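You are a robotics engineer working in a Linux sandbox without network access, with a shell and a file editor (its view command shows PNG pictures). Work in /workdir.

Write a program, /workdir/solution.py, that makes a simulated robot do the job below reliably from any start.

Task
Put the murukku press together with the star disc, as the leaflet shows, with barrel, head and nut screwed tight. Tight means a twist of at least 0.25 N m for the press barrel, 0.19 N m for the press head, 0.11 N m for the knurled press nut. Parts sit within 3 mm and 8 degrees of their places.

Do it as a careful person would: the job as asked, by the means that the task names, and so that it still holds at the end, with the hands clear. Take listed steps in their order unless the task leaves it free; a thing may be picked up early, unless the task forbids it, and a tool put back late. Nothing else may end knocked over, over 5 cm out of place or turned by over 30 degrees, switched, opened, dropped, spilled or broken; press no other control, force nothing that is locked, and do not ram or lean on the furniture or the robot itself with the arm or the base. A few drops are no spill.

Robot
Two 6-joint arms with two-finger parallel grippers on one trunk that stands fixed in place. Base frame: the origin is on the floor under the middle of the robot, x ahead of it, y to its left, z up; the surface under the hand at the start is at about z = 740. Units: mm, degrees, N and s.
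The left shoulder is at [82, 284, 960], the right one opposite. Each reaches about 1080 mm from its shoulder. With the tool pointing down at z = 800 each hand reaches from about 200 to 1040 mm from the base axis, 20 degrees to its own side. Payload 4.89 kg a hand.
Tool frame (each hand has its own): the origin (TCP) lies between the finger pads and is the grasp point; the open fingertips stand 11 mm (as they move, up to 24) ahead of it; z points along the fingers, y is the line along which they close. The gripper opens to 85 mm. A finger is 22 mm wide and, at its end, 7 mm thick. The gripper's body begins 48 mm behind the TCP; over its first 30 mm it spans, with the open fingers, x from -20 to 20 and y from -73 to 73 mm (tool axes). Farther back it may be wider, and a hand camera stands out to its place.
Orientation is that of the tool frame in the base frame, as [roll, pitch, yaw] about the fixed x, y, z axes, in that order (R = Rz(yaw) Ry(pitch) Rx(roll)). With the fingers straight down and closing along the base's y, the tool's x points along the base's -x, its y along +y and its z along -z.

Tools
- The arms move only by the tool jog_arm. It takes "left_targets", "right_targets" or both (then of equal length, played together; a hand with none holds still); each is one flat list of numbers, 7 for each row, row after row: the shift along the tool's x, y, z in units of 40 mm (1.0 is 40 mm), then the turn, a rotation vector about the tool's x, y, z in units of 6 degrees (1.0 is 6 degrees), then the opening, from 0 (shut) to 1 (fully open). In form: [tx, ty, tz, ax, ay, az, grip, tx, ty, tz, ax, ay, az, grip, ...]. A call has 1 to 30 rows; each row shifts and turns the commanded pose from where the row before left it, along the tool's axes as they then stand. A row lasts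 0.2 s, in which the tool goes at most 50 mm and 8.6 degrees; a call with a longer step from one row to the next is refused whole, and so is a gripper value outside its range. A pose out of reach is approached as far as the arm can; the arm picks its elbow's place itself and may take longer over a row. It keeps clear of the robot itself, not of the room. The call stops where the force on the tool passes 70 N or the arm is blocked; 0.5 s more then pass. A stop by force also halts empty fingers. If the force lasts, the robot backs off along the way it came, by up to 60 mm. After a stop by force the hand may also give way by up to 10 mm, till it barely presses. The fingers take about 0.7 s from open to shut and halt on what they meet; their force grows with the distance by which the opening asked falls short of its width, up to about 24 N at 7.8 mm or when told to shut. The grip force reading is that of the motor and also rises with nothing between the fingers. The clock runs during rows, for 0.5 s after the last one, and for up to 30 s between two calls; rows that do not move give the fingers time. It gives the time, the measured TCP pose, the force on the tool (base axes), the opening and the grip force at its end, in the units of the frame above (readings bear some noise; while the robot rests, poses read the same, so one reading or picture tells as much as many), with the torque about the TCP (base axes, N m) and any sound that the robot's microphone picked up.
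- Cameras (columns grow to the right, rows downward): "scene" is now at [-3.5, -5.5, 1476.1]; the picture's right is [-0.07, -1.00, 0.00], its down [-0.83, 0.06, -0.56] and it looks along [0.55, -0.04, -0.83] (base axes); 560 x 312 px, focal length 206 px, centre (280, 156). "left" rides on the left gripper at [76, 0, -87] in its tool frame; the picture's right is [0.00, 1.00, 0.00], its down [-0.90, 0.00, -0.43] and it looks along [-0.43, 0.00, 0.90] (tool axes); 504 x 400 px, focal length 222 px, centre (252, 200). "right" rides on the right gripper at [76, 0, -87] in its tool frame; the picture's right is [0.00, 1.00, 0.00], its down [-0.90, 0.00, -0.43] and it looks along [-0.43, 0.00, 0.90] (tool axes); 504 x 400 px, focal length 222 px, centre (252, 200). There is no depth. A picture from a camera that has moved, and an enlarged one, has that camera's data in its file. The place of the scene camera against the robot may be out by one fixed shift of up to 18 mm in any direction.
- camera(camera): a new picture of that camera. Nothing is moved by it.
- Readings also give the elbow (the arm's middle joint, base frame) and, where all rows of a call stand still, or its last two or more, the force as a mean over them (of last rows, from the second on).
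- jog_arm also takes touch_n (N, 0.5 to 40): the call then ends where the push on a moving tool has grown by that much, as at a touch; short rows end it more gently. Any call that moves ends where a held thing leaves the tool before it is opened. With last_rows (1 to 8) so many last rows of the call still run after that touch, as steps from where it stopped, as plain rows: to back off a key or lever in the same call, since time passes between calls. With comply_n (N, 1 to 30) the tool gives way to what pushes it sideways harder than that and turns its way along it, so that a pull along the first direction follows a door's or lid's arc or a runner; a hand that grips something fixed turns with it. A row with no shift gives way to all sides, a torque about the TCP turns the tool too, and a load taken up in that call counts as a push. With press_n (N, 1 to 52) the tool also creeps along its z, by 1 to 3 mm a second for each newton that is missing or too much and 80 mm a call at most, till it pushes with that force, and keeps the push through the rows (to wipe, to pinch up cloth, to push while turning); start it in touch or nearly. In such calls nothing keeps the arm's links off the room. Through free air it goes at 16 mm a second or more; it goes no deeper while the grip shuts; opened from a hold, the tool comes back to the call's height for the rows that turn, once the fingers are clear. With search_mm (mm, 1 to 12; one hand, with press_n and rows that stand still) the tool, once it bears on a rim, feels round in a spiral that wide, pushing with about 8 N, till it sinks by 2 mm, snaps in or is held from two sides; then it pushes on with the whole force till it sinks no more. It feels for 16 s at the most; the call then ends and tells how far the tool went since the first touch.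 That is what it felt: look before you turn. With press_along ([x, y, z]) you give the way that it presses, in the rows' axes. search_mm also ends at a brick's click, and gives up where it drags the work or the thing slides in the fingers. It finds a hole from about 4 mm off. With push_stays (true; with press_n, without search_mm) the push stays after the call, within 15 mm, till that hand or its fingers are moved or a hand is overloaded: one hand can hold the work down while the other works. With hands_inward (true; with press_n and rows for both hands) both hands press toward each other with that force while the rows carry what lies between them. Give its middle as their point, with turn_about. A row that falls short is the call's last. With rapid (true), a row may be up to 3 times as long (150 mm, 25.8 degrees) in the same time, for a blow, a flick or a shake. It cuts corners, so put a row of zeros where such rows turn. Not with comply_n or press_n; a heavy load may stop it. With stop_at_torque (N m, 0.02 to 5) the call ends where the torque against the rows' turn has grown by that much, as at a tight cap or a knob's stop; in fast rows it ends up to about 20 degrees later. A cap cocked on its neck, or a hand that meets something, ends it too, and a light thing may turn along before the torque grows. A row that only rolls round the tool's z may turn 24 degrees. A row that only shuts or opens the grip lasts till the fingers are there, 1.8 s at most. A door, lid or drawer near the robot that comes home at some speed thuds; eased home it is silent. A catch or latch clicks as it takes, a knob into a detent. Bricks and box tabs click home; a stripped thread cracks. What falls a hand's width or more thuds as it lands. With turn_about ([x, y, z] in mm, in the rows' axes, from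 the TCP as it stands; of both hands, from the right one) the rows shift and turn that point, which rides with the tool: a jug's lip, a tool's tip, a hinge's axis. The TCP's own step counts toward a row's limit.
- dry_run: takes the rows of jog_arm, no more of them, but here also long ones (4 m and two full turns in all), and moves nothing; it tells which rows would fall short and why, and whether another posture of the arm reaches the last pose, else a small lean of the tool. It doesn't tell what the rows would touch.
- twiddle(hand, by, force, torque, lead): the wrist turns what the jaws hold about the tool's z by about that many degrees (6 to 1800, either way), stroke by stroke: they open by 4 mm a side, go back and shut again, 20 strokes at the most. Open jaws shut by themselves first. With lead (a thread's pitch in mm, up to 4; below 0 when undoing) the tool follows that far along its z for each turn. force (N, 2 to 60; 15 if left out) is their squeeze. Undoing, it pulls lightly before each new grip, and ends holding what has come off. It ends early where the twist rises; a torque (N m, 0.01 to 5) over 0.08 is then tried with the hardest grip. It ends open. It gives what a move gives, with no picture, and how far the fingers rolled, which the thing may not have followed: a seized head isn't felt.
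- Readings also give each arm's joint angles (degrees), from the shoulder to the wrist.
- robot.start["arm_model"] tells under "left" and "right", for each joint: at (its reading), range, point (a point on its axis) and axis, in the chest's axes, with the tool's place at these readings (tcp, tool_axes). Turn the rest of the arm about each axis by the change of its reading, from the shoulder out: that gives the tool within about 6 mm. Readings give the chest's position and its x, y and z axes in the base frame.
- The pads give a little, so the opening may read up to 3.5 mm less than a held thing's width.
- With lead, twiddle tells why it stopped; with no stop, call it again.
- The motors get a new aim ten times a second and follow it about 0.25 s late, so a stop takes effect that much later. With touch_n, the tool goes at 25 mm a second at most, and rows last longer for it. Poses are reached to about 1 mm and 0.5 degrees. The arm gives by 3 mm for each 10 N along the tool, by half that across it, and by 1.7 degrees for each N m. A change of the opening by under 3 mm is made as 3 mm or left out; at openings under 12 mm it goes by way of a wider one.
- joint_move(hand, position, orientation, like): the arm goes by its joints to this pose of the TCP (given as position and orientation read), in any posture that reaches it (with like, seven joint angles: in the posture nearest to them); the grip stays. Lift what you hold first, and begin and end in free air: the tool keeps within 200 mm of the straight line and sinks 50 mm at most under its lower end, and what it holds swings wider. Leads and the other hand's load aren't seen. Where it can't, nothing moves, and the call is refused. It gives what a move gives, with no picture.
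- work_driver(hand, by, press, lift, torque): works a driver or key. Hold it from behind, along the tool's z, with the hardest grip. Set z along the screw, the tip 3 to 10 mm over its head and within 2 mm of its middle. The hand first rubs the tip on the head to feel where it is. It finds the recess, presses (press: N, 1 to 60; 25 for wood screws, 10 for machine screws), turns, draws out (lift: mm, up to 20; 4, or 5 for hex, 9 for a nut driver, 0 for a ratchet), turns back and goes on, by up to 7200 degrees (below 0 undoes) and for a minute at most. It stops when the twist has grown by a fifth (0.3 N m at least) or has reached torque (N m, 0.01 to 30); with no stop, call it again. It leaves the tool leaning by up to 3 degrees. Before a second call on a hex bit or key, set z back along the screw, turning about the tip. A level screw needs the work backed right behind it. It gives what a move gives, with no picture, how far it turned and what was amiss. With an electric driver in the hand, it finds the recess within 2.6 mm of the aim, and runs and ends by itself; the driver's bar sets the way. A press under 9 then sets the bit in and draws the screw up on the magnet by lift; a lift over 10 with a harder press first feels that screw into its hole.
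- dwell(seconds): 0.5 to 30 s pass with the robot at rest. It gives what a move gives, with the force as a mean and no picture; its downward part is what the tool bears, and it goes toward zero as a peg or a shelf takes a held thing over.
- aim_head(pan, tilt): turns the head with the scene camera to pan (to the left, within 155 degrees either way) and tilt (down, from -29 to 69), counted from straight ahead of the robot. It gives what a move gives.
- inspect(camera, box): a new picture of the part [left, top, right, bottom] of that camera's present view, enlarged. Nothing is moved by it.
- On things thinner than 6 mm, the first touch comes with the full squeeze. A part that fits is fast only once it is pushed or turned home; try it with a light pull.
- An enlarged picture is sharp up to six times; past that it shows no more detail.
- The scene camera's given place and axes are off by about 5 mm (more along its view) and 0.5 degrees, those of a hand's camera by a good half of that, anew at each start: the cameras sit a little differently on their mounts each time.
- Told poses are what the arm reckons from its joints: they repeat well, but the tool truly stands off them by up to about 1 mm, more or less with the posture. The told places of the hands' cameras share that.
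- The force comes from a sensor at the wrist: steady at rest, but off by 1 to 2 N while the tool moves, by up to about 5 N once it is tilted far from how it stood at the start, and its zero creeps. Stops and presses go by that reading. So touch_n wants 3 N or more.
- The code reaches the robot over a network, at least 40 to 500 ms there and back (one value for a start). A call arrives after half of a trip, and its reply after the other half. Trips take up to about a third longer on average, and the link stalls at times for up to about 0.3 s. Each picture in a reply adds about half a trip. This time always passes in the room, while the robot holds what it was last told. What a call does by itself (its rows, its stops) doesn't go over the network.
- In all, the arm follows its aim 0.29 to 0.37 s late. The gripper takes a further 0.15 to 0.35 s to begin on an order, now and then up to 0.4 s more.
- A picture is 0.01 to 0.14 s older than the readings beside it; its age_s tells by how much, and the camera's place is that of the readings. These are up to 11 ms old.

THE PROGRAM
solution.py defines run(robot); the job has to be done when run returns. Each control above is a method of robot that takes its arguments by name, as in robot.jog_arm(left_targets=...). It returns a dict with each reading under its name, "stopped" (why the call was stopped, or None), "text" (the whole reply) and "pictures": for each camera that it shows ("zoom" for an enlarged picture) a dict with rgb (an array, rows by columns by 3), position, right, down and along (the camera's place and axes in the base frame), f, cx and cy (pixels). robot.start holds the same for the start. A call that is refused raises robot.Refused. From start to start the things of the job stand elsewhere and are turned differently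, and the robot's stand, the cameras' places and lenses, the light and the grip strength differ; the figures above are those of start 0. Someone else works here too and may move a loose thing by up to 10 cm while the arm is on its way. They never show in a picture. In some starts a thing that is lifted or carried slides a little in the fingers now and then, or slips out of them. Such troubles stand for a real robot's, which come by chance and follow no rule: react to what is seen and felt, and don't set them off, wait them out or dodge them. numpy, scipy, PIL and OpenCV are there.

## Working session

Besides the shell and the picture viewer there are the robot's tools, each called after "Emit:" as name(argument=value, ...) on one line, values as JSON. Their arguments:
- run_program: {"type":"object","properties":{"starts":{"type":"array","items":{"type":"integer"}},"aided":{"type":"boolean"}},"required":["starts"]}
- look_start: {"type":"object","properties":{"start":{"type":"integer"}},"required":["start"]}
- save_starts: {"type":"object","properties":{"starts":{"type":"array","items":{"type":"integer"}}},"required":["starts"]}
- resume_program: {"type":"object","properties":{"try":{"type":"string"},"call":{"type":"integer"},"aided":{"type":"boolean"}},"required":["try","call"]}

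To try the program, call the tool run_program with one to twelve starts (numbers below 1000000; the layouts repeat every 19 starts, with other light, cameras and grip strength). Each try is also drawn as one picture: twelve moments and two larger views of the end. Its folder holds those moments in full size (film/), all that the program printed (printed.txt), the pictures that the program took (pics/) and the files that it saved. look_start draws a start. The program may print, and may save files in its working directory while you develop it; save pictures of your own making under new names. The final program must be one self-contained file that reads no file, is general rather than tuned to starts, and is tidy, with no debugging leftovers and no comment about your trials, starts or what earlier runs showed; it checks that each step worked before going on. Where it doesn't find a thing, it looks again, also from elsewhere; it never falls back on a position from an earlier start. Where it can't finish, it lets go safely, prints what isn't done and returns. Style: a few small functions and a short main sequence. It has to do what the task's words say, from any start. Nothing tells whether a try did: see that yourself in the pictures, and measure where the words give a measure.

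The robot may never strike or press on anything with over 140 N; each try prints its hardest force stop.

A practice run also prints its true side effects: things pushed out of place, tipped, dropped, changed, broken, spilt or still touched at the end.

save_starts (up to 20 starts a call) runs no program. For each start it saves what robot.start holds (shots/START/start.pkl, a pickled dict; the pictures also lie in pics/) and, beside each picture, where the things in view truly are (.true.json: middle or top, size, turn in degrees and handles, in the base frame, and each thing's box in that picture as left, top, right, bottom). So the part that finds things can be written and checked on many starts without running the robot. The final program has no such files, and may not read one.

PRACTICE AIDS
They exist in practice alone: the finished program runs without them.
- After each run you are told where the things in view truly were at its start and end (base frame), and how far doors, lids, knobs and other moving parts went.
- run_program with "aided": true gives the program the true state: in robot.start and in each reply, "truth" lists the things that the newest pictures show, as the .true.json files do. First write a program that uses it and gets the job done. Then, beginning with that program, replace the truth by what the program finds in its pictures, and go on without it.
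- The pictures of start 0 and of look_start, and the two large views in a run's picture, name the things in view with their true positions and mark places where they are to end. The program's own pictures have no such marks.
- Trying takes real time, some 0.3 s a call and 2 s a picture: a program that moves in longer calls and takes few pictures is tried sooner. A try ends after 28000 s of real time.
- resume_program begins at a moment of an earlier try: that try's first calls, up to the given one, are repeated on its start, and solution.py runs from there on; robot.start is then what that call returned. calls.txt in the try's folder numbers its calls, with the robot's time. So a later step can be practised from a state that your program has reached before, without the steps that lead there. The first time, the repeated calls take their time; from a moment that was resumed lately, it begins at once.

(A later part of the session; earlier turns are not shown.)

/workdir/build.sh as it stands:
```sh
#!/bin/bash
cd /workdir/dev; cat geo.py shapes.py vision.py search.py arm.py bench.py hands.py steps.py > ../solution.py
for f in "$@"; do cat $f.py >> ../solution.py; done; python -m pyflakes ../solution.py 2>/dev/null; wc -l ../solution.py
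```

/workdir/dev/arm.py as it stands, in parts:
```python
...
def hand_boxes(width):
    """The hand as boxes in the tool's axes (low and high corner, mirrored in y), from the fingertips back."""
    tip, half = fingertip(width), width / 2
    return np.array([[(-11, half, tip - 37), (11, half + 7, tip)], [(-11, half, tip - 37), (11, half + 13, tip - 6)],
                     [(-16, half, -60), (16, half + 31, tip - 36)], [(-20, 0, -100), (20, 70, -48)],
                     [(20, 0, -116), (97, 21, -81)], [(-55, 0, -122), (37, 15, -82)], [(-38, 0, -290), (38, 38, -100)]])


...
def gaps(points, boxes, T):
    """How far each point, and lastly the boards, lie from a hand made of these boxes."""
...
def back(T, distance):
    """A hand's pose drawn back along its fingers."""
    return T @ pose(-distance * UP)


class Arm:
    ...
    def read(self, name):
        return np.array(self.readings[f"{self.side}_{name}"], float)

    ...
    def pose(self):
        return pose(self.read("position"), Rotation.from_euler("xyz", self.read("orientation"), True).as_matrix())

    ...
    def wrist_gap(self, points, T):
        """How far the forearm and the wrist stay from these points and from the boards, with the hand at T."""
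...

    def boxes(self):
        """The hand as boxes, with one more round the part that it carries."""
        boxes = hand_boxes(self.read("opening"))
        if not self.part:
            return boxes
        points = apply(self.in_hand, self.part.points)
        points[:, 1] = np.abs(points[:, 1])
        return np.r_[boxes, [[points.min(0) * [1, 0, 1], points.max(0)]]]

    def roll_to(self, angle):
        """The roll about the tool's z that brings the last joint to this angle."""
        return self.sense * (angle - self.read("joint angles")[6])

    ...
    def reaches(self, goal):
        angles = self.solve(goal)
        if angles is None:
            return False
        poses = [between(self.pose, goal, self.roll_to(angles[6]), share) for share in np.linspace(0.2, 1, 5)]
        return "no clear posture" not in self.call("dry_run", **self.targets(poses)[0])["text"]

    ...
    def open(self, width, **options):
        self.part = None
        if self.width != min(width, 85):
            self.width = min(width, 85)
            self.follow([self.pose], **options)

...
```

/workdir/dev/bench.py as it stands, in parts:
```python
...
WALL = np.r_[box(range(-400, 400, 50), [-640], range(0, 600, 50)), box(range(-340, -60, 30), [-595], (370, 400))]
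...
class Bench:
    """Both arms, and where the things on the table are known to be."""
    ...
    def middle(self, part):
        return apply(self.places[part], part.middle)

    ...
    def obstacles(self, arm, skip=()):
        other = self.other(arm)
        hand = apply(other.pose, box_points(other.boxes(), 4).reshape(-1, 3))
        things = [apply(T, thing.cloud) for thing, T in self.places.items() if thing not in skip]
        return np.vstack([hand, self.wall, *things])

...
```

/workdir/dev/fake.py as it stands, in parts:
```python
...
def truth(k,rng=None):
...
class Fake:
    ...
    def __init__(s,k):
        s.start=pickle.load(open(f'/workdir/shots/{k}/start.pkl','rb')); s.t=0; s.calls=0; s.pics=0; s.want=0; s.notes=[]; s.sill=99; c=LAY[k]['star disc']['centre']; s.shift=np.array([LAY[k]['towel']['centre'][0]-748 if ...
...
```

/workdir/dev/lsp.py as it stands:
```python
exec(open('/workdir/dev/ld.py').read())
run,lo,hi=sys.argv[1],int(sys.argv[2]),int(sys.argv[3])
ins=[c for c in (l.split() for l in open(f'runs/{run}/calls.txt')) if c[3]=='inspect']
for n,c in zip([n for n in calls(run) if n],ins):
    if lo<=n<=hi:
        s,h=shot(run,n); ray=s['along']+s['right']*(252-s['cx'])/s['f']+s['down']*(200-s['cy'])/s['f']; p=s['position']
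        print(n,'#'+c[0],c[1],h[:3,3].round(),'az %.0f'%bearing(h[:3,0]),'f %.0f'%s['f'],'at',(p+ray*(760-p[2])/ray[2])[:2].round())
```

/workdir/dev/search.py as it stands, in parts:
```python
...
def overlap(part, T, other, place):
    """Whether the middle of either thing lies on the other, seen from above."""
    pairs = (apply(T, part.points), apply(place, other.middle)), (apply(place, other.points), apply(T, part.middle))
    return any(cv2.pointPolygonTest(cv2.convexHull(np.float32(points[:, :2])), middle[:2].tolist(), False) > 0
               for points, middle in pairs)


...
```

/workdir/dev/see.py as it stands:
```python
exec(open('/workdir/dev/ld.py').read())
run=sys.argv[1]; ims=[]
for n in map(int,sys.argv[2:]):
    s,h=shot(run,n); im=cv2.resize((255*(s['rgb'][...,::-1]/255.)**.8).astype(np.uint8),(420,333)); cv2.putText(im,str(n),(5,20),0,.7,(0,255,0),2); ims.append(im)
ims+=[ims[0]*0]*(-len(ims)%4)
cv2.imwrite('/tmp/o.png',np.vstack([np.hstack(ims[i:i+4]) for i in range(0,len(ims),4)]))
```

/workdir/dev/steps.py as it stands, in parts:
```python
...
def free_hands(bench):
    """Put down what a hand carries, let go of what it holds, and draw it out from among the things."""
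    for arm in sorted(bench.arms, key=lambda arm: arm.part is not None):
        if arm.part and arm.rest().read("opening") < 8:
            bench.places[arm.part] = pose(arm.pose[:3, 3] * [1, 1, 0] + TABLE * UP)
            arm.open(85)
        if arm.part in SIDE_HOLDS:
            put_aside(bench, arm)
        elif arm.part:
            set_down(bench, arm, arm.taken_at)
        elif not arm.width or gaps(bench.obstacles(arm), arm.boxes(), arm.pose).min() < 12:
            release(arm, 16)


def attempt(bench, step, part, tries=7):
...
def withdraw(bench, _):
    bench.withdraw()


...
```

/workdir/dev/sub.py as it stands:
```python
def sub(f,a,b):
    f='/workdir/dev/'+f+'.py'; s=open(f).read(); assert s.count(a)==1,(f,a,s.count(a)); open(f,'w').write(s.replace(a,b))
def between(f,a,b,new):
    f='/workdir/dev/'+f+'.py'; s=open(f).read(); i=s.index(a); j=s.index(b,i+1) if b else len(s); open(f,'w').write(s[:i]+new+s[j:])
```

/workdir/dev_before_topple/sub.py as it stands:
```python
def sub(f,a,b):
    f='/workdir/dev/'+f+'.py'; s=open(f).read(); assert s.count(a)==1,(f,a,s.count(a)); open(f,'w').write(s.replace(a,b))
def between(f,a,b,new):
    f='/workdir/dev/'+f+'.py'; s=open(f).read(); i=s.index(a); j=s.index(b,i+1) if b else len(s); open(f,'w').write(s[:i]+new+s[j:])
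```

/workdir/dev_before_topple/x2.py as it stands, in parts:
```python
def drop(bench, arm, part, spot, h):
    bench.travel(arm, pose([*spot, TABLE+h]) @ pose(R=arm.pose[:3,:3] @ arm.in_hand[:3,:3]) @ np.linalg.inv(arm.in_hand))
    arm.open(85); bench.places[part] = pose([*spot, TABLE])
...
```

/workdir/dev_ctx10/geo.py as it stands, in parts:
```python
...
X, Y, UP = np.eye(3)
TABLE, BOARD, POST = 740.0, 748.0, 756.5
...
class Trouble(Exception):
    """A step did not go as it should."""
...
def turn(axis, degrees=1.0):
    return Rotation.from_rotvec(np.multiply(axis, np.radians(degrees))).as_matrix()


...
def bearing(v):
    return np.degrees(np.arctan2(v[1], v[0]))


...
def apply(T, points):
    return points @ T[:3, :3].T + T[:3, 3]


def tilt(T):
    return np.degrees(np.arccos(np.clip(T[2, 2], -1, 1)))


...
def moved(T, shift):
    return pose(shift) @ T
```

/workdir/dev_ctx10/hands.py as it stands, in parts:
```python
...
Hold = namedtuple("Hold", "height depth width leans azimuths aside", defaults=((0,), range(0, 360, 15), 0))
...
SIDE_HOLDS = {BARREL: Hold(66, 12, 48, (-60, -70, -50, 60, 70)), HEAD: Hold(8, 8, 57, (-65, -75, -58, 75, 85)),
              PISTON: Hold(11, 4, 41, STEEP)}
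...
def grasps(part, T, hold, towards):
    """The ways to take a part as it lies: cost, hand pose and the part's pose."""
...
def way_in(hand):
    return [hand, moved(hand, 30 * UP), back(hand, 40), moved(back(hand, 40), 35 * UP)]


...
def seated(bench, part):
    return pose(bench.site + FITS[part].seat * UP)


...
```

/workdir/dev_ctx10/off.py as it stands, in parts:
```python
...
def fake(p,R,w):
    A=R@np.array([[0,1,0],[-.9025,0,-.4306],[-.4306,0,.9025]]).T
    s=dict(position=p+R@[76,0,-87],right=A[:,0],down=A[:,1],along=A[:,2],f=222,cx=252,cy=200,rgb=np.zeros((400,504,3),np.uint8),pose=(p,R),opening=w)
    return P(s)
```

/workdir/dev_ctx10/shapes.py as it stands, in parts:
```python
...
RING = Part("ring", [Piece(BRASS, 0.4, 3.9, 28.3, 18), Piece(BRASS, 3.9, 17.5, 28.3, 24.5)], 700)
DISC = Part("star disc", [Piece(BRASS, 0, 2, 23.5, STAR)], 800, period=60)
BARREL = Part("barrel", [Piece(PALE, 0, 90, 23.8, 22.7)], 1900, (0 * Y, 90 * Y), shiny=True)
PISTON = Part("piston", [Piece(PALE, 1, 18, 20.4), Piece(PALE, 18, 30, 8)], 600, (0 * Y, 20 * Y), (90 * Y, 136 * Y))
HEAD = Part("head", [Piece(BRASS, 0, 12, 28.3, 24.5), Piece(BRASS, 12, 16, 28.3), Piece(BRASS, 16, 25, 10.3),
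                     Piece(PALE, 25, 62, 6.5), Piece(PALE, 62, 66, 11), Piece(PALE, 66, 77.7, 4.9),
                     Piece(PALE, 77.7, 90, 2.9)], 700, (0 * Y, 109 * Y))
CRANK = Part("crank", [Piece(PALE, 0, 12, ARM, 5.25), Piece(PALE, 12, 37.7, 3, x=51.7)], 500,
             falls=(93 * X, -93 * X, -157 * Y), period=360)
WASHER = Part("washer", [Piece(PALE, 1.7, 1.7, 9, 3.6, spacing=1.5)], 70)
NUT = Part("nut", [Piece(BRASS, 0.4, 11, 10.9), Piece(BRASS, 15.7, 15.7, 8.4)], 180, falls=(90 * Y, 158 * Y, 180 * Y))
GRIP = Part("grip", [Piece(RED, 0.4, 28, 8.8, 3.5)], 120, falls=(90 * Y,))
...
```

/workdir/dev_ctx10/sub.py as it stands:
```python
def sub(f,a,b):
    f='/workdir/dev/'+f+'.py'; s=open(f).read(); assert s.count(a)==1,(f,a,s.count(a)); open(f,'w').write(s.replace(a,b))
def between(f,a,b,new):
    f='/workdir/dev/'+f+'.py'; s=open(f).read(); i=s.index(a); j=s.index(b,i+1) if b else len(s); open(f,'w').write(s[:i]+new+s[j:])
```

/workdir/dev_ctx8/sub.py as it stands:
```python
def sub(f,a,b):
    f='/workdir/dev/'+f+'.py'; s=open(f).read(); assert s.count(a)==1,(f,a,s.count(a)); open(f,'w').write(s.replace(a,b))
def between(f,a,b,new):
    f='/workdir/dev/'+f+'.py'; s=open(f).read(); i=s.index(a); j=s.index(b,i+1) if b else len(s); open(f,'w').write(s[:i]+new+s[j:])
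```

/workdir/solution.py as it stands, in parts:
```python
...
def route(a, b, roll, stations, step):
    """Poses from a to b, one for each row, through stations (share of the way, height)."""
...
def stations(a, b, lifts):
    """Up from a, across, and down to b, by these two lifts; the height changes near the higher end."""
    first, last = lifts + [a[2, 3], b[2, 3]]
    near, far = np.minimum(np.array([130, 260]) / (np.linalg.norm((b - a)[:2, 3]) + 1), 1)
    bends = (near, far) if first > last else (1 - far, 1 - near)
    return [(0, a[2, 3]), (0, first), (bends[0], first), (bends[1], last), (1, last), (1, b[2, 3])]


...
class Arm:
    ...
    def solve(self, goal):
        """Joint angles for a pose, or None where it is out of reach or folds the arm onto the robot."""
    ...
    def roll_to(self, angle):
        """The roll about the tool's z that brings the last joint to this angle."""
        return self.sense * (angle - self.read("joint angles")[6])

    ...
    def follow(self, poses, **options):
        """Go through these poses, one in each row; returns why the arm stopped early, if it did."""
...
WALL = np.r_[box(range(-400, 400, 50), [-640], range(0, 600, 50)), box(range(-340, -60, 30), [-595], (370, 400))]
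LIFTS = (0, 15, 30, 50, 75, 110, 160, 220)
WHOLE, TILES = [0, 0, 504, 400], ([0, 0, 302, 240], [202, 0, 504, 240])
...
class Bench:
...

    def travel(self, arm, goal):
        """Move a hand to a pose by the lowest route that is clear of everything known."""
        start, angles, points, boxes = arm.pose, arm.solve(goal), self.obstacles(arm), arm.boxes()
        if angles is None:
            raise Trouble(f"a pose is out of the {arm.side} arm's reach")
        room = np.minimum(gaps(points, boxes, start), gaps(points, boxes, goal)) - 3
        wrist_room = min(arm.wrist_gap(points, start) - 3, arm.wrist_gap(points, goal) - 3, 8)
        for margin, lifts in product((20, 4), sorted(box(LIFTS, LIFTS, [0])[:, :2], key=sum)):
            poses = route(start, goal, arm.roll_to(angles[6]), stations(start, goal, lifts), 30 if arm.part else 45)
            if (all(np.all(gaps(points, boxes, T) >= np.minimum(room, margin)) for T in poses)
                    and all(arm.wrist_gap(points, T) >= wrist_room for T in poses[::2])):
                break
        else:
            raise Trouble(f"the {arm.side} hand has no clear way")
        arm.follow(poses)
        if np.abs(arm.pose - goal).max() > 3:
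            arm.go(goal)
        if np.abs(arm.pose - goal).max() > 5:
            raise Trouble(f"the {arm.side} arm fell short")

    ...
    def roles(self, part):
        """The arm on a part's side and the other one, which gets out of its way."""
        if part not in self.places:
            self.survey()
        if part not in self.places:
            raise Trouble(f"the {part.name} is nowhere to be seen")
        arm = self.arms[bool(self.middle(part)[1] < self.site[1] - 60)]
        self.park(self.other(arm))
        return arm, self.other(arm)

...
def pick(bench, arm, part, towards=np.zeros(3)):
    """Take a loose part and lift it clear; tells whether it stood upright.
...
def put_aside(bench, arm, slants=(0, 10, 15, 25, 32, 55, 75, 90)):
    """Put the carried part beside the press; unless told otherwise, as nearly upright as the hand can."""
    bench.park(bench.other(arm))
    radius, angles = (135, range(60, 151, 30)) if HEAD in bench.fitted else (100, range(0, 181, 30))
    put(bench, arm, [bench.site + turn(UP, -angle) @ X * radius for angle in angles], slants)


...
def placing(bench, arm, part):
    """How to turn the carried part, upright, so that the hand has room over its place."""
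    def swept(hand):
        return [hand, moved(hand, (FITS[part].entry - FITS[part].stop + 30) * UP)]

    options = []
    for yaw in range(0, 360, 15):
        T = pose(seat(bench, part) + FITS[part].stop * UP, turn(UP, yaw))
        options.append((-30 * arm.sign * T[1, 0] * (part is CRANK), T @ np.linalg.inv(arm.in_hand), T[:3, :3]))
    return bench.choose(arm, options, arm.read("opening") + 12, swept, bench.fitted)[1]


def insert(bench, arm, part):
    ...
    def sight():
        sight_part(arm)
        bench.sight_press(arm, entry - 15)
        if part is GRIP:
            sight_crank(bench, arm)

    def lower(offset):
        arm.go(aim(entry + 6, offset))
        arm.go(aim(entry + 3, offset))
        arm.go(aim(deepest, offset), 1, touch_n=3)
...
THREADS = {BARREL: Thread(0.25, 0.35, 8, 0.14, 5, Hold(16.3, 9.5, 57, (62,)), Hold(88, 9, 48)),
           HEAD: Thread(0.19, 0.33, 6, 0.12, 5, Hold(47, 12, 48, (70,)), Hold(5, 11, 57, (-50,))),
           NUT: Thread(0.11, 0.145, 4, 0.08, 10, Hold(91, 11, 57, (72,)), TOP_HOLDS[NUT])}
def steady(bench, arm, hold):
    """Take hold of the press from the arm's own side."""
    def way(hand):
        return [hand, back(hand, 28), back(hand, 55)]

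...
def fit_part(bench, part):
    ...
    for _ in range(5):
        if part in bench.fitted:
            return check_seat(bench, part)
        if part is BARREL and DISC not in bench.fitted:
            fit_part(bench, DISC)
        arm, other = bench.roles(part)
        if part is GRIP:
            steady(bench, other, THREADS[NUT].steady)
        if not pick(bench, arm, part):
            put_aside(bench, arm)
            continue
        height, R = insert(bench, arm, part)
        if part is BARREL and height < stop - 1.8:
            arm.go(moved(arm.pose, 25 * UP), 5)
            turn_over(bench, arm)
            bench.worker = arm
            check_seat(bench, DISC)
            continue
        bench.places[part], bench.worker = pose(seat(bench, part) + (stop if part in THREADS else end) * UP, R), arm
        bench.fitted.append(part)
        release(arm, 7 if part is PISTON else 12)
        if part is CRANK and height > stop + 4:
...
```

```bash
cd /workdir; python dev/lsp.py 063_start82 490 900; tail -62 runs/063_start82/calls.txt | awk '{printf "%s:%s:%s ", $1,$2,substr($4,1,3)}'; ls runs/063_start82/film
```

```text
505 #461 605.1 [513.  14. 975.] az 180 f 370 at [483. -15.]
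507 #463 606.6 [514. -45. 975.] az -180 f 371 at [483. -18.]
511 #467 609.2 [458.  62. 855.] az 180 f 222 at [469.  62.]
512 #468 609.4 [458.  62. 855.] az 180 f 439 at [438.  95.]
514 #470 610.9 [458. 122. 856.] az 180 f 222 at [470. 122.]
515 #471 611.0 [458. 122. 856.] az 180 f 444 at [437.  88.]
519 #475 615.7 [463.  87. 829.] az -135 f 222 at [461.  87.]
520 #476 615.9 [462.  87. 830.] az -135 f 451 at [463.  46.]
522 #478 617.3 [506.  44. 831.] az -135 f 222 at [506.  44.]
523 #479 617.5 [506.  45. 831.] az -135 f 455 at [465.  44.]
530 #486 623.4 [464.  78. 805.] az -135 f 421 at [458.  46.]
540 #495 635.0 [512.  12. 975.] az 180 f 370 at [481. -16.]
542 #497 636.5 [511. -48. 976.] az -180 f 369 at [481. -21.]
546 #501 642.7 [ 671.  216. 1020.] az -180 f 370 at [683.  68.]
547 #502 642.8 [ 671.  216. 1020.] az -180 f 370 at [682. 363.]
549 #504 644.6 [ 579.  166. 1020.] az 180 f 370 at [561.  19.]
550 #505 644.7 [ 579.  166. 1020.] az 180 f 370 at [562. 314.]
552 #507 646.4 [ 480.  216. 1020.] az 180 f 370 at [417.  65.]
553 #508 646.5 [ 480.  216. 1020.] az 180 f 370 at [418. 367.]
555 #510 648.2 [ 400.  166. 1020.] az -180 f 370 at [313.  11.]
556 #511 648.3 [ 400.  166. 1020.] az -180 f 370 at [312. 319.]
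558 #513 651.0 [ 670. -204. 1021.] az -180 f 370 at [ 683. -352.]
559 #514 651.2 [ 670. -204. 1021.] az -180 f 370 at [683. -56.]
561 #516 652.8 [ 578. -254. 1021.] az -180 f 370 at [ 560. -402.]
562 #517 653.0 [ 579. -254. 1021.] az -180 f 370 at [ 560. -106.]
564 #519 654.6 [ 480. -204. 1021.] az 180 f 370 at [ 416. -355.]
565 #520 654.7 [ 480. -204. 1021.] az 180 f 370 at [416. -53.]
567 #522 656.4 [ 399. -254. 1021.] az 180 f 370 at [ 312. -408.]
568 #523 656.5 [ 399. -254. 1020.] az 180 f 370 at [ 313. -100.]
575 #529 693.1 [461.  86. 831.] az -135 f 222 at [461.  85.]
576 #530 693.2 [461.  86. 831.] az -135 f 455 at [461.  45.]
578 #532 694.7 [504.  44. 830.] az -135 f 222 at [503.  43.]
579 #533 694.8 [504.  44. 830.] az -135 f 453 at [463.  43.]
586 #540 700.6 [463.  78. 805.] az -135 f 421 at [459.  46.]
542:704.8:jog 543:706.7:jog 544:708.0:jog 545:715.2:dry 546:715.3:dry 547:715.4:dry 548:715.5:dry 549:717.2:dwe 550:724.2:dry 551:724.3:dry 552:724.4:dry 553:724.5:dry 554:726.2:dwe 555:732.8:dry 556:732.9:dry 557:733.0:dry 558:733.1:dry 559:734.8:dwe 560:741.5:dry 561:741.6:dry 562:741.7:dry 563:741.8:dry 564:743.6:dwe 565:750.3:dry 566:750.4:dry 567:750.5:dry 568:750.7:dry 569:752.4:dwe 570:759.4:dry 571:759.5:dry 572:759.5:dry 573:759.6:dry 574:761.4:dwe 575:770.1:dry 576:770.2:dry 577:770.3:dry 578:770.4:dry 579:772.3:dwe 580:779.5:dry 581:779.5:dry 582:779.6:dry 583:779.8:dry 584:781.5:dwe 585:788.6:dry 586:788.8:dry 587:788.8:dry 588:788.9:dry 589:790.7:dwe 590:798.5:dry 591:798.5:dry 592:798.6:dry 593:798.8:dry 594:800.5:dwe 595:807.1:dry 596:807.2:dry 597:807.3:dry 598:807.4:dry 599:809.3:dwe 600:817.2:dry 601:817.3:dry 602:817.4:dry 603:817.5:dry 00_0s.png
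01_47s.png
02_82s.png
03_109s.png
04_139s.png
05_195s.png
06_243s.png
07_338s.png
08_424s.png
09_531s.png
10_770s.png
11_818s.png
```

```bash
cd /workdir && python dev/see.py 063_start82 505 519 530 540 575 576 579 586; python - <<'E'
import cv2,numpy as np
a=cv2.imread('/tmp/o.png'); f=cv2.imread('runs/063_start82/film.png')[600:]; cv2.imwrite('/tmp/o.png',np.vstack([a,cv2.resize(f,(1680,525))]))
E
sed -n '484,494p;538,545p' runs/063_start82/calls.txt | tr '\n' ';'
```

```text
484 620.9 s jog_arm;485 623.3 s jog_arm;486 623.4 s inspect;487 626.2 s jog_arm;488 627.5 s jog_arm;489 628.4 s jog_arm;490 630.0 s jog_arm;491 631.2 s jog_arm;492 631.5 s dry_run;493 631.6 s dry_run;494 634.9 s jog_arm;538 698.2 s jog_arm;539 700.5 s jog_arm;540 700.6 s inspect;541 703.5 s jog_arm;542 704.8 s jog_arm;543 706.7 s jog_arm;544 708.0 s jog_arm;545 715.2 s dry_run;
```

View /tmp/o.png

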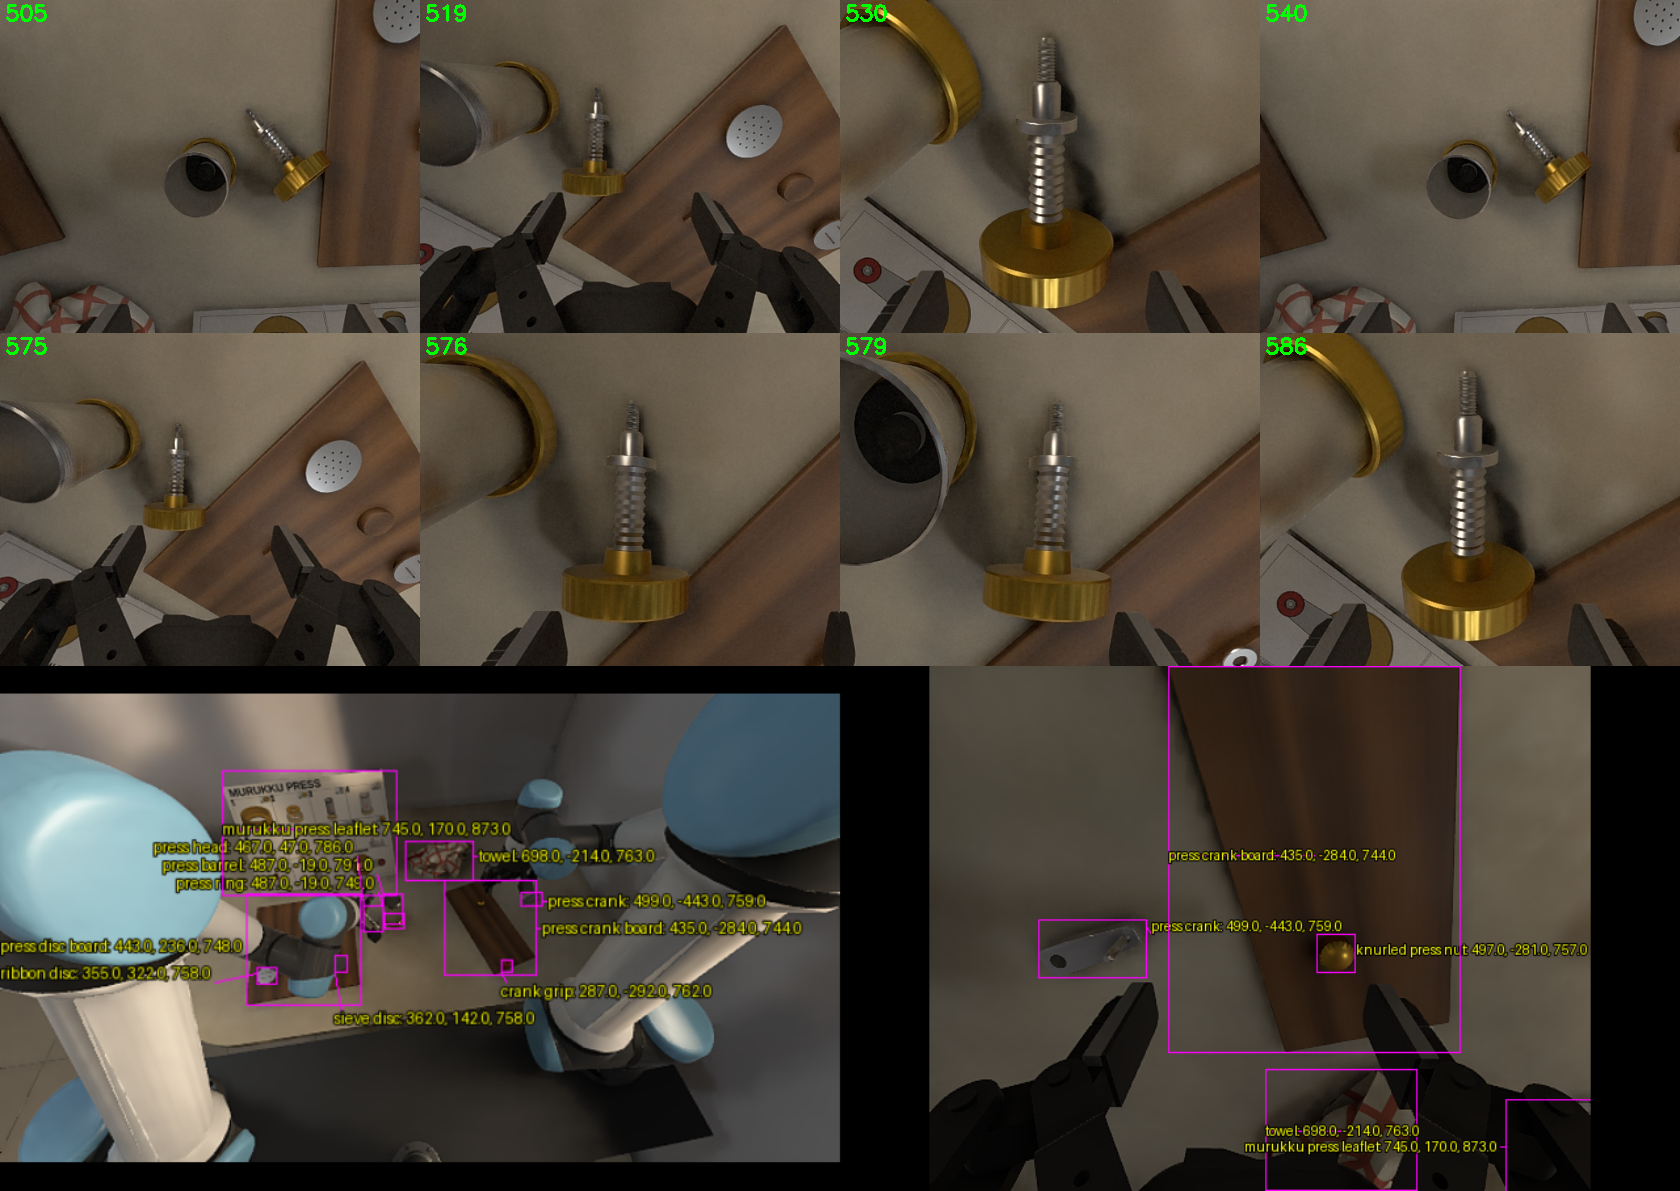

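```bash
cd /workdir && cat dev/fake.py
```

```text
import pickle,sys,time,traceback
exec(open('/workdir/solution.py').read().split('# DEBUG')[0])
np.set_printoptions(precision=0,suppress=True,linewidth=200)
LAY=pickle.load(open('/workdir/dev/layouts.pkl','rb'))
NAMES={'press ring':RING,'star disc':DISC,'press barrel':BARREL,'press piston':PISTON,'press head':HEAD,'press crank':CRANK,'press washer':WASHER,'knurled press nut':NUT,'crank grip':GRIP,'ribbon disc':SPARES[0],'sieve disc':SPARES[1]}
def truth(k,rng=None):
    d=LAY[k]; s=np.array(d['star disc']['centre']); out={}
    for n,p in NAMES.items():
        t=d.get(n) or dict(centre=np.array(LAY[0][n]['centre'])-LAY[0]['star disc']['centre']+s,yaw=0,tilt=0)
        out[p]=pose(t['centre'],turn(UP,t['yaw'])@turn(Y,t['tilt']))@pose(-p.middle)
    t=d.get('murukku press leaflet') or dict(centre=s+[390,-80,115],yaw=-90)
    c=np.array(t['centre'])+turn(UP,t['yaw']+90)@[-96.5+80,0,0]; out[LEAFLET]=pose(c,turn(UP,t['yaw']+90)@turn(Y,-59))
    if rng is not None:
        for p in (HEAD,BARREL,PISTON,CRANK,NUT,GRIP,RING):
            for _ in range(50):
                m=apply(out[p],p.middle); T=pose(m+[*rng.uniform(-70,70,2),0],turn(UP,rng.uniform(-90,90)))@pose(-m)@out[p]
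                c=apply(T,p.cloud); o=np.vstack([apply(U,q.cloud) for q,U in out.items() if q is not p])
                if c[:,0].min()>s[0]-140 and np.linalg.norm(c[::3,None,:2]-o[None,::2,:2],axis=2).min()>15: out[p]=T; break
    return out
class Fake:
    class Refused(Exception): pass
    def __init__(s,k):
        s.start=pickle.load(open(f'/workdir/shots/{k}/start.pkl','rb')); s.t=0; s.calls=0; s.pics=0; s.want=0; s.notes=[]; s.sill=99; c=LAY[k]['star disc']['centre']; s.shift=np.array([LAY[k]['towel']['centre'][0]-748 if 'towel' in LAY[k] else round((c[0]-385)/50)*50,round((c[1]-287)/50)*50,0])
    def dwell(s,**k): return {}
    def dry_run(s,**k): s.calls+=1; return {'text':''}
    def jog_arm(s,left_targets=None,right_targets=None,**o):
        a=B.arms[left_targets is None]; rows=np.reshape(left_targets or right_targets,(-1,7)); T=a.pose; q=a.read('joint angles'); s.calls+=1; s.t+=.2*len(rows)+1
        for i,r in enumerate(rows):
            pure=not r[:5].any()
            if np.linalg.norm(r[:3])*40>50 or np.linalg.norm(r[3:6])*6>(24 if pure else 8.6): raise s.Refused(str(r))
            T=T@pose(r[:3]*40,turn(r[3:6]*6))
            if pure: q[6]+=a.sense*r[5]*6
            elif i%5==4 or i==len(rows)-1:
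                k=a.solve(T)
                if k is None: s.notes.append(f'{a.side[0]} unreachable {T[:3,3]}')
                else: q=k
            if abs(q[6])>175: s.notes.append('q7 limit')
            if a.side=='right' and T[1,3]<TR[DISC][1,3]-600:
                k=a.solve(T)
                if k is not None:
                    e,f,g=a.links(k)[0][3:6]; P=np.vstack([np.linspace(e,f,40),f+36*unit(f-g)])-s.shift
                    s.sill=min(s.sill,np.linalg.norm(np.maximum(np.maximum([167,-999,1087]-P,P-[413,-551,1150]),0),axis=1).min()-30,P[:,1].min()+610-30)
        w=rows[-1,6]*85
        return {a.side+'_position':T[:3,3],a.side+'_orientation':Rotation.from_matrix(T[:3,:3]).as_euler('xyz',True),a.side+'_joint angles':q,a.side+'_opening':w or s.want,'stopped':'torque' if 'stop_at_torque' in o else None}
class Pic: pass
def shoot(a,w): R.pics+=1; R.t+=.7
Arm.shoot=shoot; Arm.picture=lambda *a,**k:Pic(); table_tint=lambda s:1
g0=Arm.grip
def grip(a,w): R.want=w; g0(a,w)
Arm.grip=grip; Arm.twist=lambda a,p:.5*(B.worker.width==0)*(1 if a is B.worker else -1)
n0=insert
def insert(b,a,p):
    h,Q=n0(b,a,p)
    if p is BARREL: R.flips=getattr(R,'flips',0)+1; h=8.5 if R.flips==1 else 12
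    return h,Q
fit=lambda part,T,*a,**k:(T,1); merit=lambda *a:1; calibrate=lambda p,T,ps:(np.zeros(6),T)
search=lambda part,*a:(1,pose(B.site) if part.name=='press' else B.places.get(part,TR[part]))
Bench.still_there=lambda *a:True
def update(b,m,views,least):
    if not least: b.places.update({p:T for p,T in TR.items() if p not in b.fitted})
Bench.update=update
i0=Bench.__init__
def init(b,r):
    global B; i0(b,r); B=b
Bench.__init__=init
c0=Bench.choose
def choose(b,arm,options,width,also=lambda T:[T],skip=()):
    r=c0(b,arm,options,width,also,skip); T=r[0]
    if skip or arm.part:
        gap=min(gaps(b.obstacles(arm,skip),hand_boxes(width),U).min() for U in also(T)); who=(arm.part or skip[0]).name[:2]+('H' if width==85 else '')
        lean=np.degrees(np.arccos(-T[2,2]*.99999))
        if gap<10 or V or lean>3 and who in('cr','nu','gr'): R.notes.append(f'{who}{"+" if arm.part else "-"} gap{gap:.0f} az{bearing(T[:3,0]):.0f} lean{lean*np.sign(T[2,0]):.0f} q7 {arm.solve(T)[6]:.0f}')
    return r
Bench.choose=choose
V='v' in sys.argv
for k in eval(sys.argv[1]):
    R=Fake(k%19); TR=truth(k%19,np.random.default_rng(k) if k>18 else None); t0=time.time(); OUT=[]; print=lambda m:OUT.append(m)
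    if "t" in sys.argv: Trouble.__init__=lambda s,m:traceback.print_stack(limit=5) or Exception.__init__(s,m)
    run(R); del print; print(k,OUT[0],len(OUT),'sill %.0f'%R.sill,'t=%.0f calls=%d pics=%d cpu=%.0f'%(R.t,R.calls,R.pics,time.time()-t0),'; '.join(R.notes[:24 if V else 6]),flush=True)
```

```bash
cd /workdir && cat > dev/drop.py <<'E'
# kinematic test of recoveries: drop.py PART seeds [near|any]
src=open('/workdir/dev/fake.py').read(); exec(src[:src.index("for k in eval(sys.argv[1])")])
part=globals()[sys.argv[1]]; ORDER=[RING,DISC,BARREL,PISTON,HEAD,CRANK,WASHER,NUT,GRIP]; bad=0; P=print
def dropped(b,rng,home):
    for _ in range(500):
        slant={BARREL:90*Y,HEAD:109*Y}.get(part,[0*Y,0*Y,*part.falls[:1]][rng.integers(2+len(part.falls[:1]))])
        T=pose(R=turn(UP,rng.uniform(0,360))@turn(slant))@pose(-part.middle)
        spot=b.site+turn(UP,rng.uniform(0,360))@X*rng.uniform(40,110) if 'near' in sys.argv else b.site+(home-b.site)*rng.uniform(0,1)*[1,1,0]+[*rng.normal(0,35,2),0]
        T=moved(T,spot-UP*apply(T,part.points)[:,2].min()); c=apply(T,part.cloud)
        o=np.vstack([apply(U,q.cloud) for q,U in b.places.items() if q is not part]); o=o[o[:,2]<800]
        if np.linalg.norm(c[:,None,:2]-o[None,:,:2],axis=2).min()>4 and not any(overlap(part,T,q,U) for q,U in b.places.items() if q not in (part,CRANK)): return T
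for k in eval(sys.argv[2]):
    R=Fake(k%19); TR=truth(k%19); R.flips=5; OUT=[]; print=lambda m:OUT.append(m); t0=time.time(); rng=np.random.default_rng(k)
    b=Bench(R); b.places=dict(TR); b.site=b.middle(DISC)*[1,1,0]+[130,-250,TABLE]; b.wall=b.site+WALL; b.worker=b.arms[0]
    if k==82: b.site=np.array([487,-19,740.])
    b.fitted=ORDER[:ORDER.index(part)]
    for p in b.fitted: b.places[p]=pose(b.site) if p is RING else seated(b,p)@pose(R=turn(UP,-85))
    TR[part]=b.places[part]=pose([465,45,757],turn(UP,-147)@turn(Y,109))@pose(-HEAD.middle) if k==82 else dropped(b,rng,b.middle(part))
    at=b.middle(part)-b.site; z=TR[part][:3,2]; b.withdraw()
    if "t" in sys.argv: Trouble.__init__=lambda s,m:traceback.print_stack(limit=5) or Exception.__init__(s,m)
    ok=attempt(b,fit_part,part,2); bad+=not ok
    if OUT or V: P(k,'ok' if ok else 'FAIL',at[:2],'r %.0f axis %.0f tilt %.0f'%(np.hypot(*at[:2]),bearing(z),tilt(TR[part])),'carrying'*any(a.part for a in b.arms),[m.split(': ')[1] for m in OUT[:1]],'; '.join(R.notes[:3]),flush=True)
P(part.name,'failed',bad,'of',len(eval(sys.argv[2])))
E
timeout 200 python dev/drop.py HEAD "[82]" v 2>&1 | tail; (timeout 480 python dev/drop.py HEAD "range(100,130)" near > /tmp/1.txt 2>&1 & timeout 480 python dev/drop.py BARREL "range(100,130)" near > /tmp/2.txt 2>&1; wait; cat /tmp/1.txt /tmp/2.txt | cut -c1-220)
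```

```text
82 FAIL [-22.  64.] r 68 axis -147 tilt 109 carrying ['the left hand has no clear way'] he- gap5 az-144 lean-38 q7 55; he+ gap10 az-90 lean60 q7 105; he+ gap10 az-90 lean60 q7 105
head failed 1 of 1
102 FAIL [ 27. -54.] r 61 axis -149 tilt 109  ['the left hand has no room'] 
108 FAIL [65. 34.] r 73 axis 86 tilt 109  ['the left hand has no room'] 
113 FAIL [75. -1.] r 75 axis 165 tilt 109 carrying ['the left hand has no clear way'] he- gap9 az168 lean-38 q7 2
116 FAIL [103. -28.] r 107 axis -44 tilt 109  ['the left hand has no room'] 
118 FAIL [-9. 54.] r 55 axis -22 tilt 109 carrying ['the left hand has no clear way'] he- gap2 az-25 lean-38 q7 165
121 FAIL [ 36. -72.] r 81 axis 107 tilt 109 carrying ['the right hand has no clear way'] he- gap9 az110 lean-38 q7 108
head failed 6 of 30
barrel failed 0 of 30
```

```bash
cd /workdir && cat > /tmp/b.py <<'E'
import sys
sys.argv=['x','HEAD','[82,113,118,121]']
s=open('/workdir/dev/drop.py').read()
s=s.replace("for k in eval(sys.argv[2]):","""t0_=Bench.travel
def travel(b,arm,goal):
    try: t0_(b,arm,goal)
    except Trouble:
        pts,bx=b.obstacles(arm),arm.boxes()
        for name,path in ('up',[moved(arm.pose,h*UP) for h in range(0,100,12)]),('back',[back(arm.pose,h) for h in range(0,100,12)]):
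            P('   ',name,'hand',np.array([gaps(pts,bx[:-1],T).min() for T in path]),'all',np.array([gaps(pts,bx,T).min() for T in path]),'true part',np.array([np.linalg.norm(apply(T@arm.in_hand,arm.part.points)[:,None]-pts,axis=2).min() for T in path]))
        raise SystemError
Bench.travel=travel
for k in eval(sys.argv[2]):""").replace("    ok=attempt(b,fit_part,part,2); bad+=not ok","    try: ok=attempt(b,fit_part,part,2)\n    except SystemError: P(k); continue")
exec(s)
E
python /tmp/b.py
```

```text
    up hand [11. 21. 21. 25. 31. 39. 48. 58. 69.] all [-17.  -5.   2.   2.   1.   1.   0.   8.  17.] true part [31. 31. 31. 31. 31. 31. 34. 40. 47.]
    back hand [11. 21. 25. 28. 35. 42. 51. 61. 71.] all [-17.  -8.   1.  11.  20.  30.  38.  44.  52.] true part [31. 34. 36. 39. 43. 48. 54. 61. 69.]
82
head failed 0 of 4
```

```bash
cd /workdir && python - <<'E'
exec(open('dev/sub.py').read())
between('arm','    def boxes(self):','    def roll_to','''    def boxes(self):
        """The hand as boxes, with one more round each piece of the part that it carries."""
        boxes = list(hand_boxes(self.read("opening")))
        for piece in self.part.pieces if self.part else ():
            points = apply(self.in_hand, piece.points)
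            points[:, 1] = np.abs(points[:, 1])
            boxes.append([points.min(0) * [1, 0, 1], points.max(0)])
        return np.array(boxes)

''')
sub('steps','''        if arm.part in SIDE_HOLDS:
''','''        if arm.part in SIDE_HOLDS and np.linalg.norm((arm.pose - arm.taken_at)[:2, 3]) > 5:
''')
E
./build.sh; cat > /tmp/b.py <<'E'
import sys
sys.argv=['x','HEAD','[102,108,116]','near']
s=open('/workdir/dev/drop.py').read()
s=s.replace("    ok=attempt(b,fit_part,part,2); bad+=not ok","""    for hold in Hold(8,8,57,(-65,-75,-58,75,85,109,-109,135,-135)),Hold(40,6,13,(-65,-75,-58,75,85,109,-109,135,-135)),Hold(20,6,20.6,(-65,-75,-58,75,85,109,-109,135,-135)):
        for arm in b.arms:
            pts=b.obstacles(arm,[part]); best={}
            for c,h,T in grasps(part,TR[part],hold,np.zeros(3)):
                g=min(gaps(pts,hand_boxes(hold.width+16),U).min() for U in way_in(h))
                if g>1 and all(arm.wrist_gap(pts,U)>12 and arm.reaches(U) for U in way_in(h)): best[hold.leans[c//5]]=max(best.get(hold.leans[c//5],0),round(g))
            P(k,hold.height,arm.side,best)
    continue""")
exec(s)
E
python /tmp/b.py & python dev/drop.py HEAD "[82,113,118,121]" near; wait
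```

```text
1357 ../solution.py
102 8 left {135: 5, -135: 5}
102 8 right {135: 5, -135: 5}
102 40 left {-65: 6, -75: 5, -58: 6, 75: 5, 85: 2, 109: 11, -109: 11, 135: 9, -135: 9}
102 40 right {-75: 5, 75: 5, 85: 7, 109: 11, -109: 11, 135: 9, -135: 9}
102 20 left {109: 11, -109: 11, 135: 13, -135: 13}
102 20 right {-65: 3, -75: 8, 75: 8, 85: 10, 109: 11, -109: 11, 135: 13, -135: 13}
108 8 left {}
108 8 right {}
108 40 left {-65: 18, -75: 17, -58: 18, 75: 17, 85: 20, 109: 16, -109: 16}
108 40 right {-65: 18, -75: 17, -58: 18, 75: 17, 85: 20, 109: 16, -109: 16, 135: 2, -135: 2}
108 20 left {-65: 13, -75: 10, -58: 12, 75: 10, 85: 12, 109: 10, -109: 10}
108 20 right {-65: 13, -75: 10, -58: 9, 75: 10, 85: 12, 109: 10, -109: 10, 135: 5, -135: 5}
116 8 left {109: 21, -109: 21, 135: 4, -135: 4}
116 8 right {-65: 16, -75: 17, -58: 12, 75: 17, 85: 16, 109: 15, -109: 15}
116 40 left {109: 34, -109: 23, 135: 15, -135: 15}
116 40 right {-65: 10, -75: 15, 75: 15, 85: 20, 109: 34, -109: 23, 135: 15, -135: 15}
116 20 left {109: 30, -109: 32, 135: 12, -135: 12}
116 20 right {-65: 16, -75: 22, -58: 12, 75: 22, 85: 26, 109: 26, -109: 26}
head failed 0 of 3
head failed 0 of 4
```

```bash
cd /workdir; ((for p in CRANK PISTON; do timeout 280 python dev/drop.py $p "range(100,125)" near; done) > /tmp/1.txt 2>&1 & (for p in NUT GRIP; do timeout 280 python dev/drop.py $p "range(100,125)" near; done) > /tmp/2.txt 2>&1; wait; cat /tmp/1.txt /tmp/2.txt | cut -c1-200)
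```

```text
105 FAIL [62. 43.] r 75 axis 0 tilt 0 carrying ['the left hand has no clear way'] cr- gap3 az177 lean15 q7 16; cr+ gap176 az-105 lean15 q7 95; cr- gap3 az177 lean15 q7 16
106 ok [52. 51.] r 72 axis 0 tilt 0  ['the left hand has no clear way'] cr- gap2 az-165 lean15 q7 31; cr+ gap176 az-105 lean15 q7 94; cr- gap1 az-165 lean15 q7 31
108 FAIL [65. 34.] r 73 axis -4 tilt 93  ['the right hand has no room'] cr- gap11 az-4 lean-8 q7 -157; cr+ gap9 az-90 lean53 q7 130
110 FAIL [-18. -73.] r 75 axis 0 tilt 0  ['the right hand has no room'] 
117 FAIL [-52. -40.] r 65 axis 0 tilt 0 carrying ['the left hand has no clear way'] cr- gap9 az-123 lean0 q7 102; cr- gap18 az-123 lean-15 q7 109; cr+ gap124 az-105 lean-15 q7 119
123 FAIL [10. 52.] r 53 axis 0 tilt 0  ['the left hand has no room'] 
crank failed 5 of 25
123 ok [10. 52.] r 53 axis 0 tilt 0  ['the left hand has no clear way'] 
piston failed 0 of 25
102 ok [ 27. -54.] r 61 axis 0 tilt 0  ['the left hand has no clear way'] nu- gap18 az-60 lean-35 q7 164; nu+ gap189 az150 lean-35 q7 4; nu- gap7 az-15 lean-25 q7 -163
109 FAIL [  0. -63.] r 63 axis 0 tilt 0 carrying ['the right hand has no clear way'] nu- gap16 az-120 lean-35 q7 -42; nu+ gap189 az-150 lean-35 q7 -5; nu- gap10 az-120 lean-35 q7 -42
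119 FAIL [ 21. -45.] r 50 axis 0 tilt 0 carrying ['the left hand has no clear way'] nu- gap9 az-45 lean-35 q7 167; l unreachable [650. -31. 878.]; nu+ gap189 az150 lean-35 q7 -7
nut failed 2 of 25
100 FAIL [-10.  42.] r 43 axis -145 tilt 90  ['the left hand has no clear way'] gr- gap1 az-158 lean38 q7 31; gr+ gap6 az-90 lean60 q7 111
102 FAIL [ 27. -54.] r 61 axis 0 tilt 0  ['the left hand has no room'] 
103 FAIL [42. 91.] r 100 axis 0 tilt 0 carrying ['the left hand has no room'] 
104 FAIL [10. 48.] r 49 axis -111 tilt 90 carrying ['the left hand has no clear way'] gr- gap12 az-111 lean50 q7 85; gr+ gap21 az150 lean-40 q7 23; gr- gap10 az69 lean-40 q7 -90
105 FAIL [62. 43.] r 75 axis 0 tilt 0 carrying ['the left hand has no room'] gr- gap13 az-105 lean15 q7 89; gr- gap11 az-105 lean15 q7 89
106 FAIL [52. 51.] r 72 axis 0 tilt 0 carrying ['the left hand has no room'] gr- gap15 az-90 lean15 q7 104; gr- gap14 az-90 lean15 q7 104
107 FAIL [-91.  -2.] r 91 axis 0 tilt 0 carrying ['the left hand has no room'] gr- gap19 az180 lean-15 q7 40
108 FAIL [48. 44.] r 65 axis 0 tilt 0 carrying ['the left hand has no room'] gr- gap16 az75 lean-15 q7 -83; gr- gap10 az-90 lean15 q7 113
109 FAIL [  0. -63.] r 63 axis 0 tilt 0 carrying ['the right hand has no clear way'] gr- gap12 az-135 lean-35 q7 -25; gr+ gap74 az-150 lean-35 q7 -9; gr- gap16 az-120 lean-35 q7 -42
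111 FAIL [-86.  -3.] r 86 axis 0 tilt 0 carrying ['the left hand has no room'] gr- gap21 az180 lean-15 q7 38; gr- gap16 az180 lean-15 q7 38
112 FAIL [ 12. -39.] r 41 axis 0 tilt 0  ['the left hand has no room'] 
113 FAIL [51. 65.] r 83 axis 0 tilt 0 carrying ['the left hand has no room'] 
114 FAIL [-82.  36.] r 89 axis 0 tilt 0 carrying ['the left hand has no room'] 
115 FAIL [-94. -27.] r 97 axis 0 tilt 0 carrying ['the left hand has no room'] gr- gap20 az180 lean-15 q7 49; gr- gap15 az180 lean-15 q7 49
116 FAIL [103. -28.] r 107 axis 0 tilt 0 carrying ['the left hand has no room'] gr- gap7 az-120 lean25 q7 70; gr- gap6 az60 lean-25 q7 -110
117 FAIL [-52. -40.] r 65 axis 0 tilt 0 carrying ['the left hand has no room'] gr- gap6 az165 lean-35 q7 31; gr- gap8 az180 lean-35 q7 49
118 FAIL [-9. 54.] r 55 axis 0 tilt 0 carrying ['the left hand has no room'] gr- gap12 az120 lean-15 q7 -41; gr- gap12 az120 lean-15 q7 -41
119 FAIL [ 21. -45.] r 50 axis 0 tilt 0  ['the left hand has no room'] 
120 FAIL [-1. 86.] r 86 axis 0 tilt 0 carrying ['the left hand has no room'] 
123 FAIL [10. 52.] r 53 axis 0 tilt 0 carrying ['the left hand has no room'] gr- gap12 az90 lean-15 q7 -57; gr- gap12 az90 lean-15 q7 -57
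124 FAIL [ 91. -18.] r 92 axis -77 tilt 90  ['the left hand has no clear way'] gr- gap1 az-64 lean38 q7 115; gr+ gap6 az-180 lean60 q7 16
grip failed 21 of 25
```

```bash
cd /workdir && python - <<'E'
exec(open('dev/sub.py').read())
between('bench','    def travel(self, arm, goal):','        if np.abs(arm.pose - goal).max() > 3:','''    def plan(self, arm, goal):
        """The lowest route to a pose that is clear of everything known; if need be, out and in along the fingers."""
        start, angles, points, boxes = arm.pose, arm.solve(goal), self.obstacles(arm), arm.boxes()
        if angles is None:
            raise Trouble(f"a pose is out of the {arm.side} arm's reach")
        room = np.minimum(gaps(points, boxes, start), gaps(points, boxes, goal)) - 3
        wrist_room = min(arm.wrist_gap(points, start) - 3, arm.wrist_gap(points, goal) - 3, 8)
        for into, out, margin, lifts in product((0, 80), (0, 80), (20, 4), LIFTS):
            a, b = back(start, out), back(goal, into)
            poses = [*(back(start, distance + 20) for distance in range(0, out, 20)),
                     *route(a, b, arm.roll_to(angles[6]), stations(a, b, lifts), 30 if arm.part else 45),
                     *(back(goal, distance - 20) for distance in range(into, 0, -20))]
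            if (all(np.all(gaps(points, boxes, T) >= np.minimum(room, margin)) for T in poses)
                    and all(arm.wrist_gap(points, T) >= wrist_room for T in poses[::2])):
                return poses
        raise Trouble(f"the {arm.side} hand has no clear way")

    def travel(self, arm, goal):
        arm.follow(self.plan(arm, goal))
''')
sub('bench','LIFTS = (0, 15, 30, 50, 75, 110, 160, 220)','LIFTS = np.array(sorted(product((0, 15, 30, 50, 75, 110, 160, 220), repeat=2), key=sum))')
sub('bench','''        """The arm on a part's side and the other one, which gets out of its way."""''','''        """The arm on a part's side (for the grip, on the crank's) and the other one, which gets out of its way."""''')
sub('bench','arm = self.arms[bool(self.middle(part)[1] < self.site[1] - 60)]','arm = self.arms[part is GRIP or bool(self.middle(part)[1] < self.site[1] - 60)]')
sub('hands','''    """How to turn the carried part, upright, so that the hand has room over its place."""''','''    """How to turn the carried part, upright, so that the hand has room over its place; the crank points right."""''')
sub('hands','-30 * arm.sign * T[1, 0] * (part is CRANK)','30 * T[1, 0] * (part is CRANK)')
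sub('steps','''        if part is GRIP:
            steady(bench, other, THREADS[NUT].steady)
        if not pick(bench, arm, part):
            put_aside(bench, arm)
            continue
''','''        if not pick(bench, arm, part):
            put_aside(bench, arm)
            continue
        if part is GRIP:
            steady(bench, other, THREADS[NUT].steady)
''')
E
./build.sh; awk 'length>120' solution.py | wc -l; ((for p in CRANK NUT; do timeout 280 python dev/drop.py $p "range(100,125)" near; done) > /tmp/1.txt 2>&1 & (for p in GRIP; do timeout 560 python dev/drop.py $p "range(100,125)" near; done) > /tmp/2.txt 2>&1; wait; cat /tmp/1.txt /tmp/2.txt | cut -c1-200)
```

```text
1361 ../solution.py
0
108 FAIL [65. 34.] r 73 axis -4 tilt 93  ['the right hand has no room'] cr- gap11 az-4 lean-8 q7 -157; cr+ gap9 az-90 lean53 q7 130
110 FAIL [-18. -73.] r 75 axis 0 tilt 0  ['the right hand has no room'] 
117 ok [-52. -40.] r 65 axis 0 tilt 0  ['the left hand has no clear way'] cr- gap9 az-123 lean0 q7 102; cr- gap18 az-123 lean-15 q7 109; cr+ gap170 az105 lean-15 q7 -41
123 FAIL [10. 52.] r 53 axis 0 tilt 0  ['the left hand has no room'] 
crank failed 3 of 25
nut failed 0 of 25
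100 FAIL [-10.  42.] r 43 axis -145 tilt 90  ['the right hand has no clear way'] gr- gap1 az-158 lean38 q7 20; gr+ gap6 az90 lean60 q7 86
grip failed 1 of 25
```

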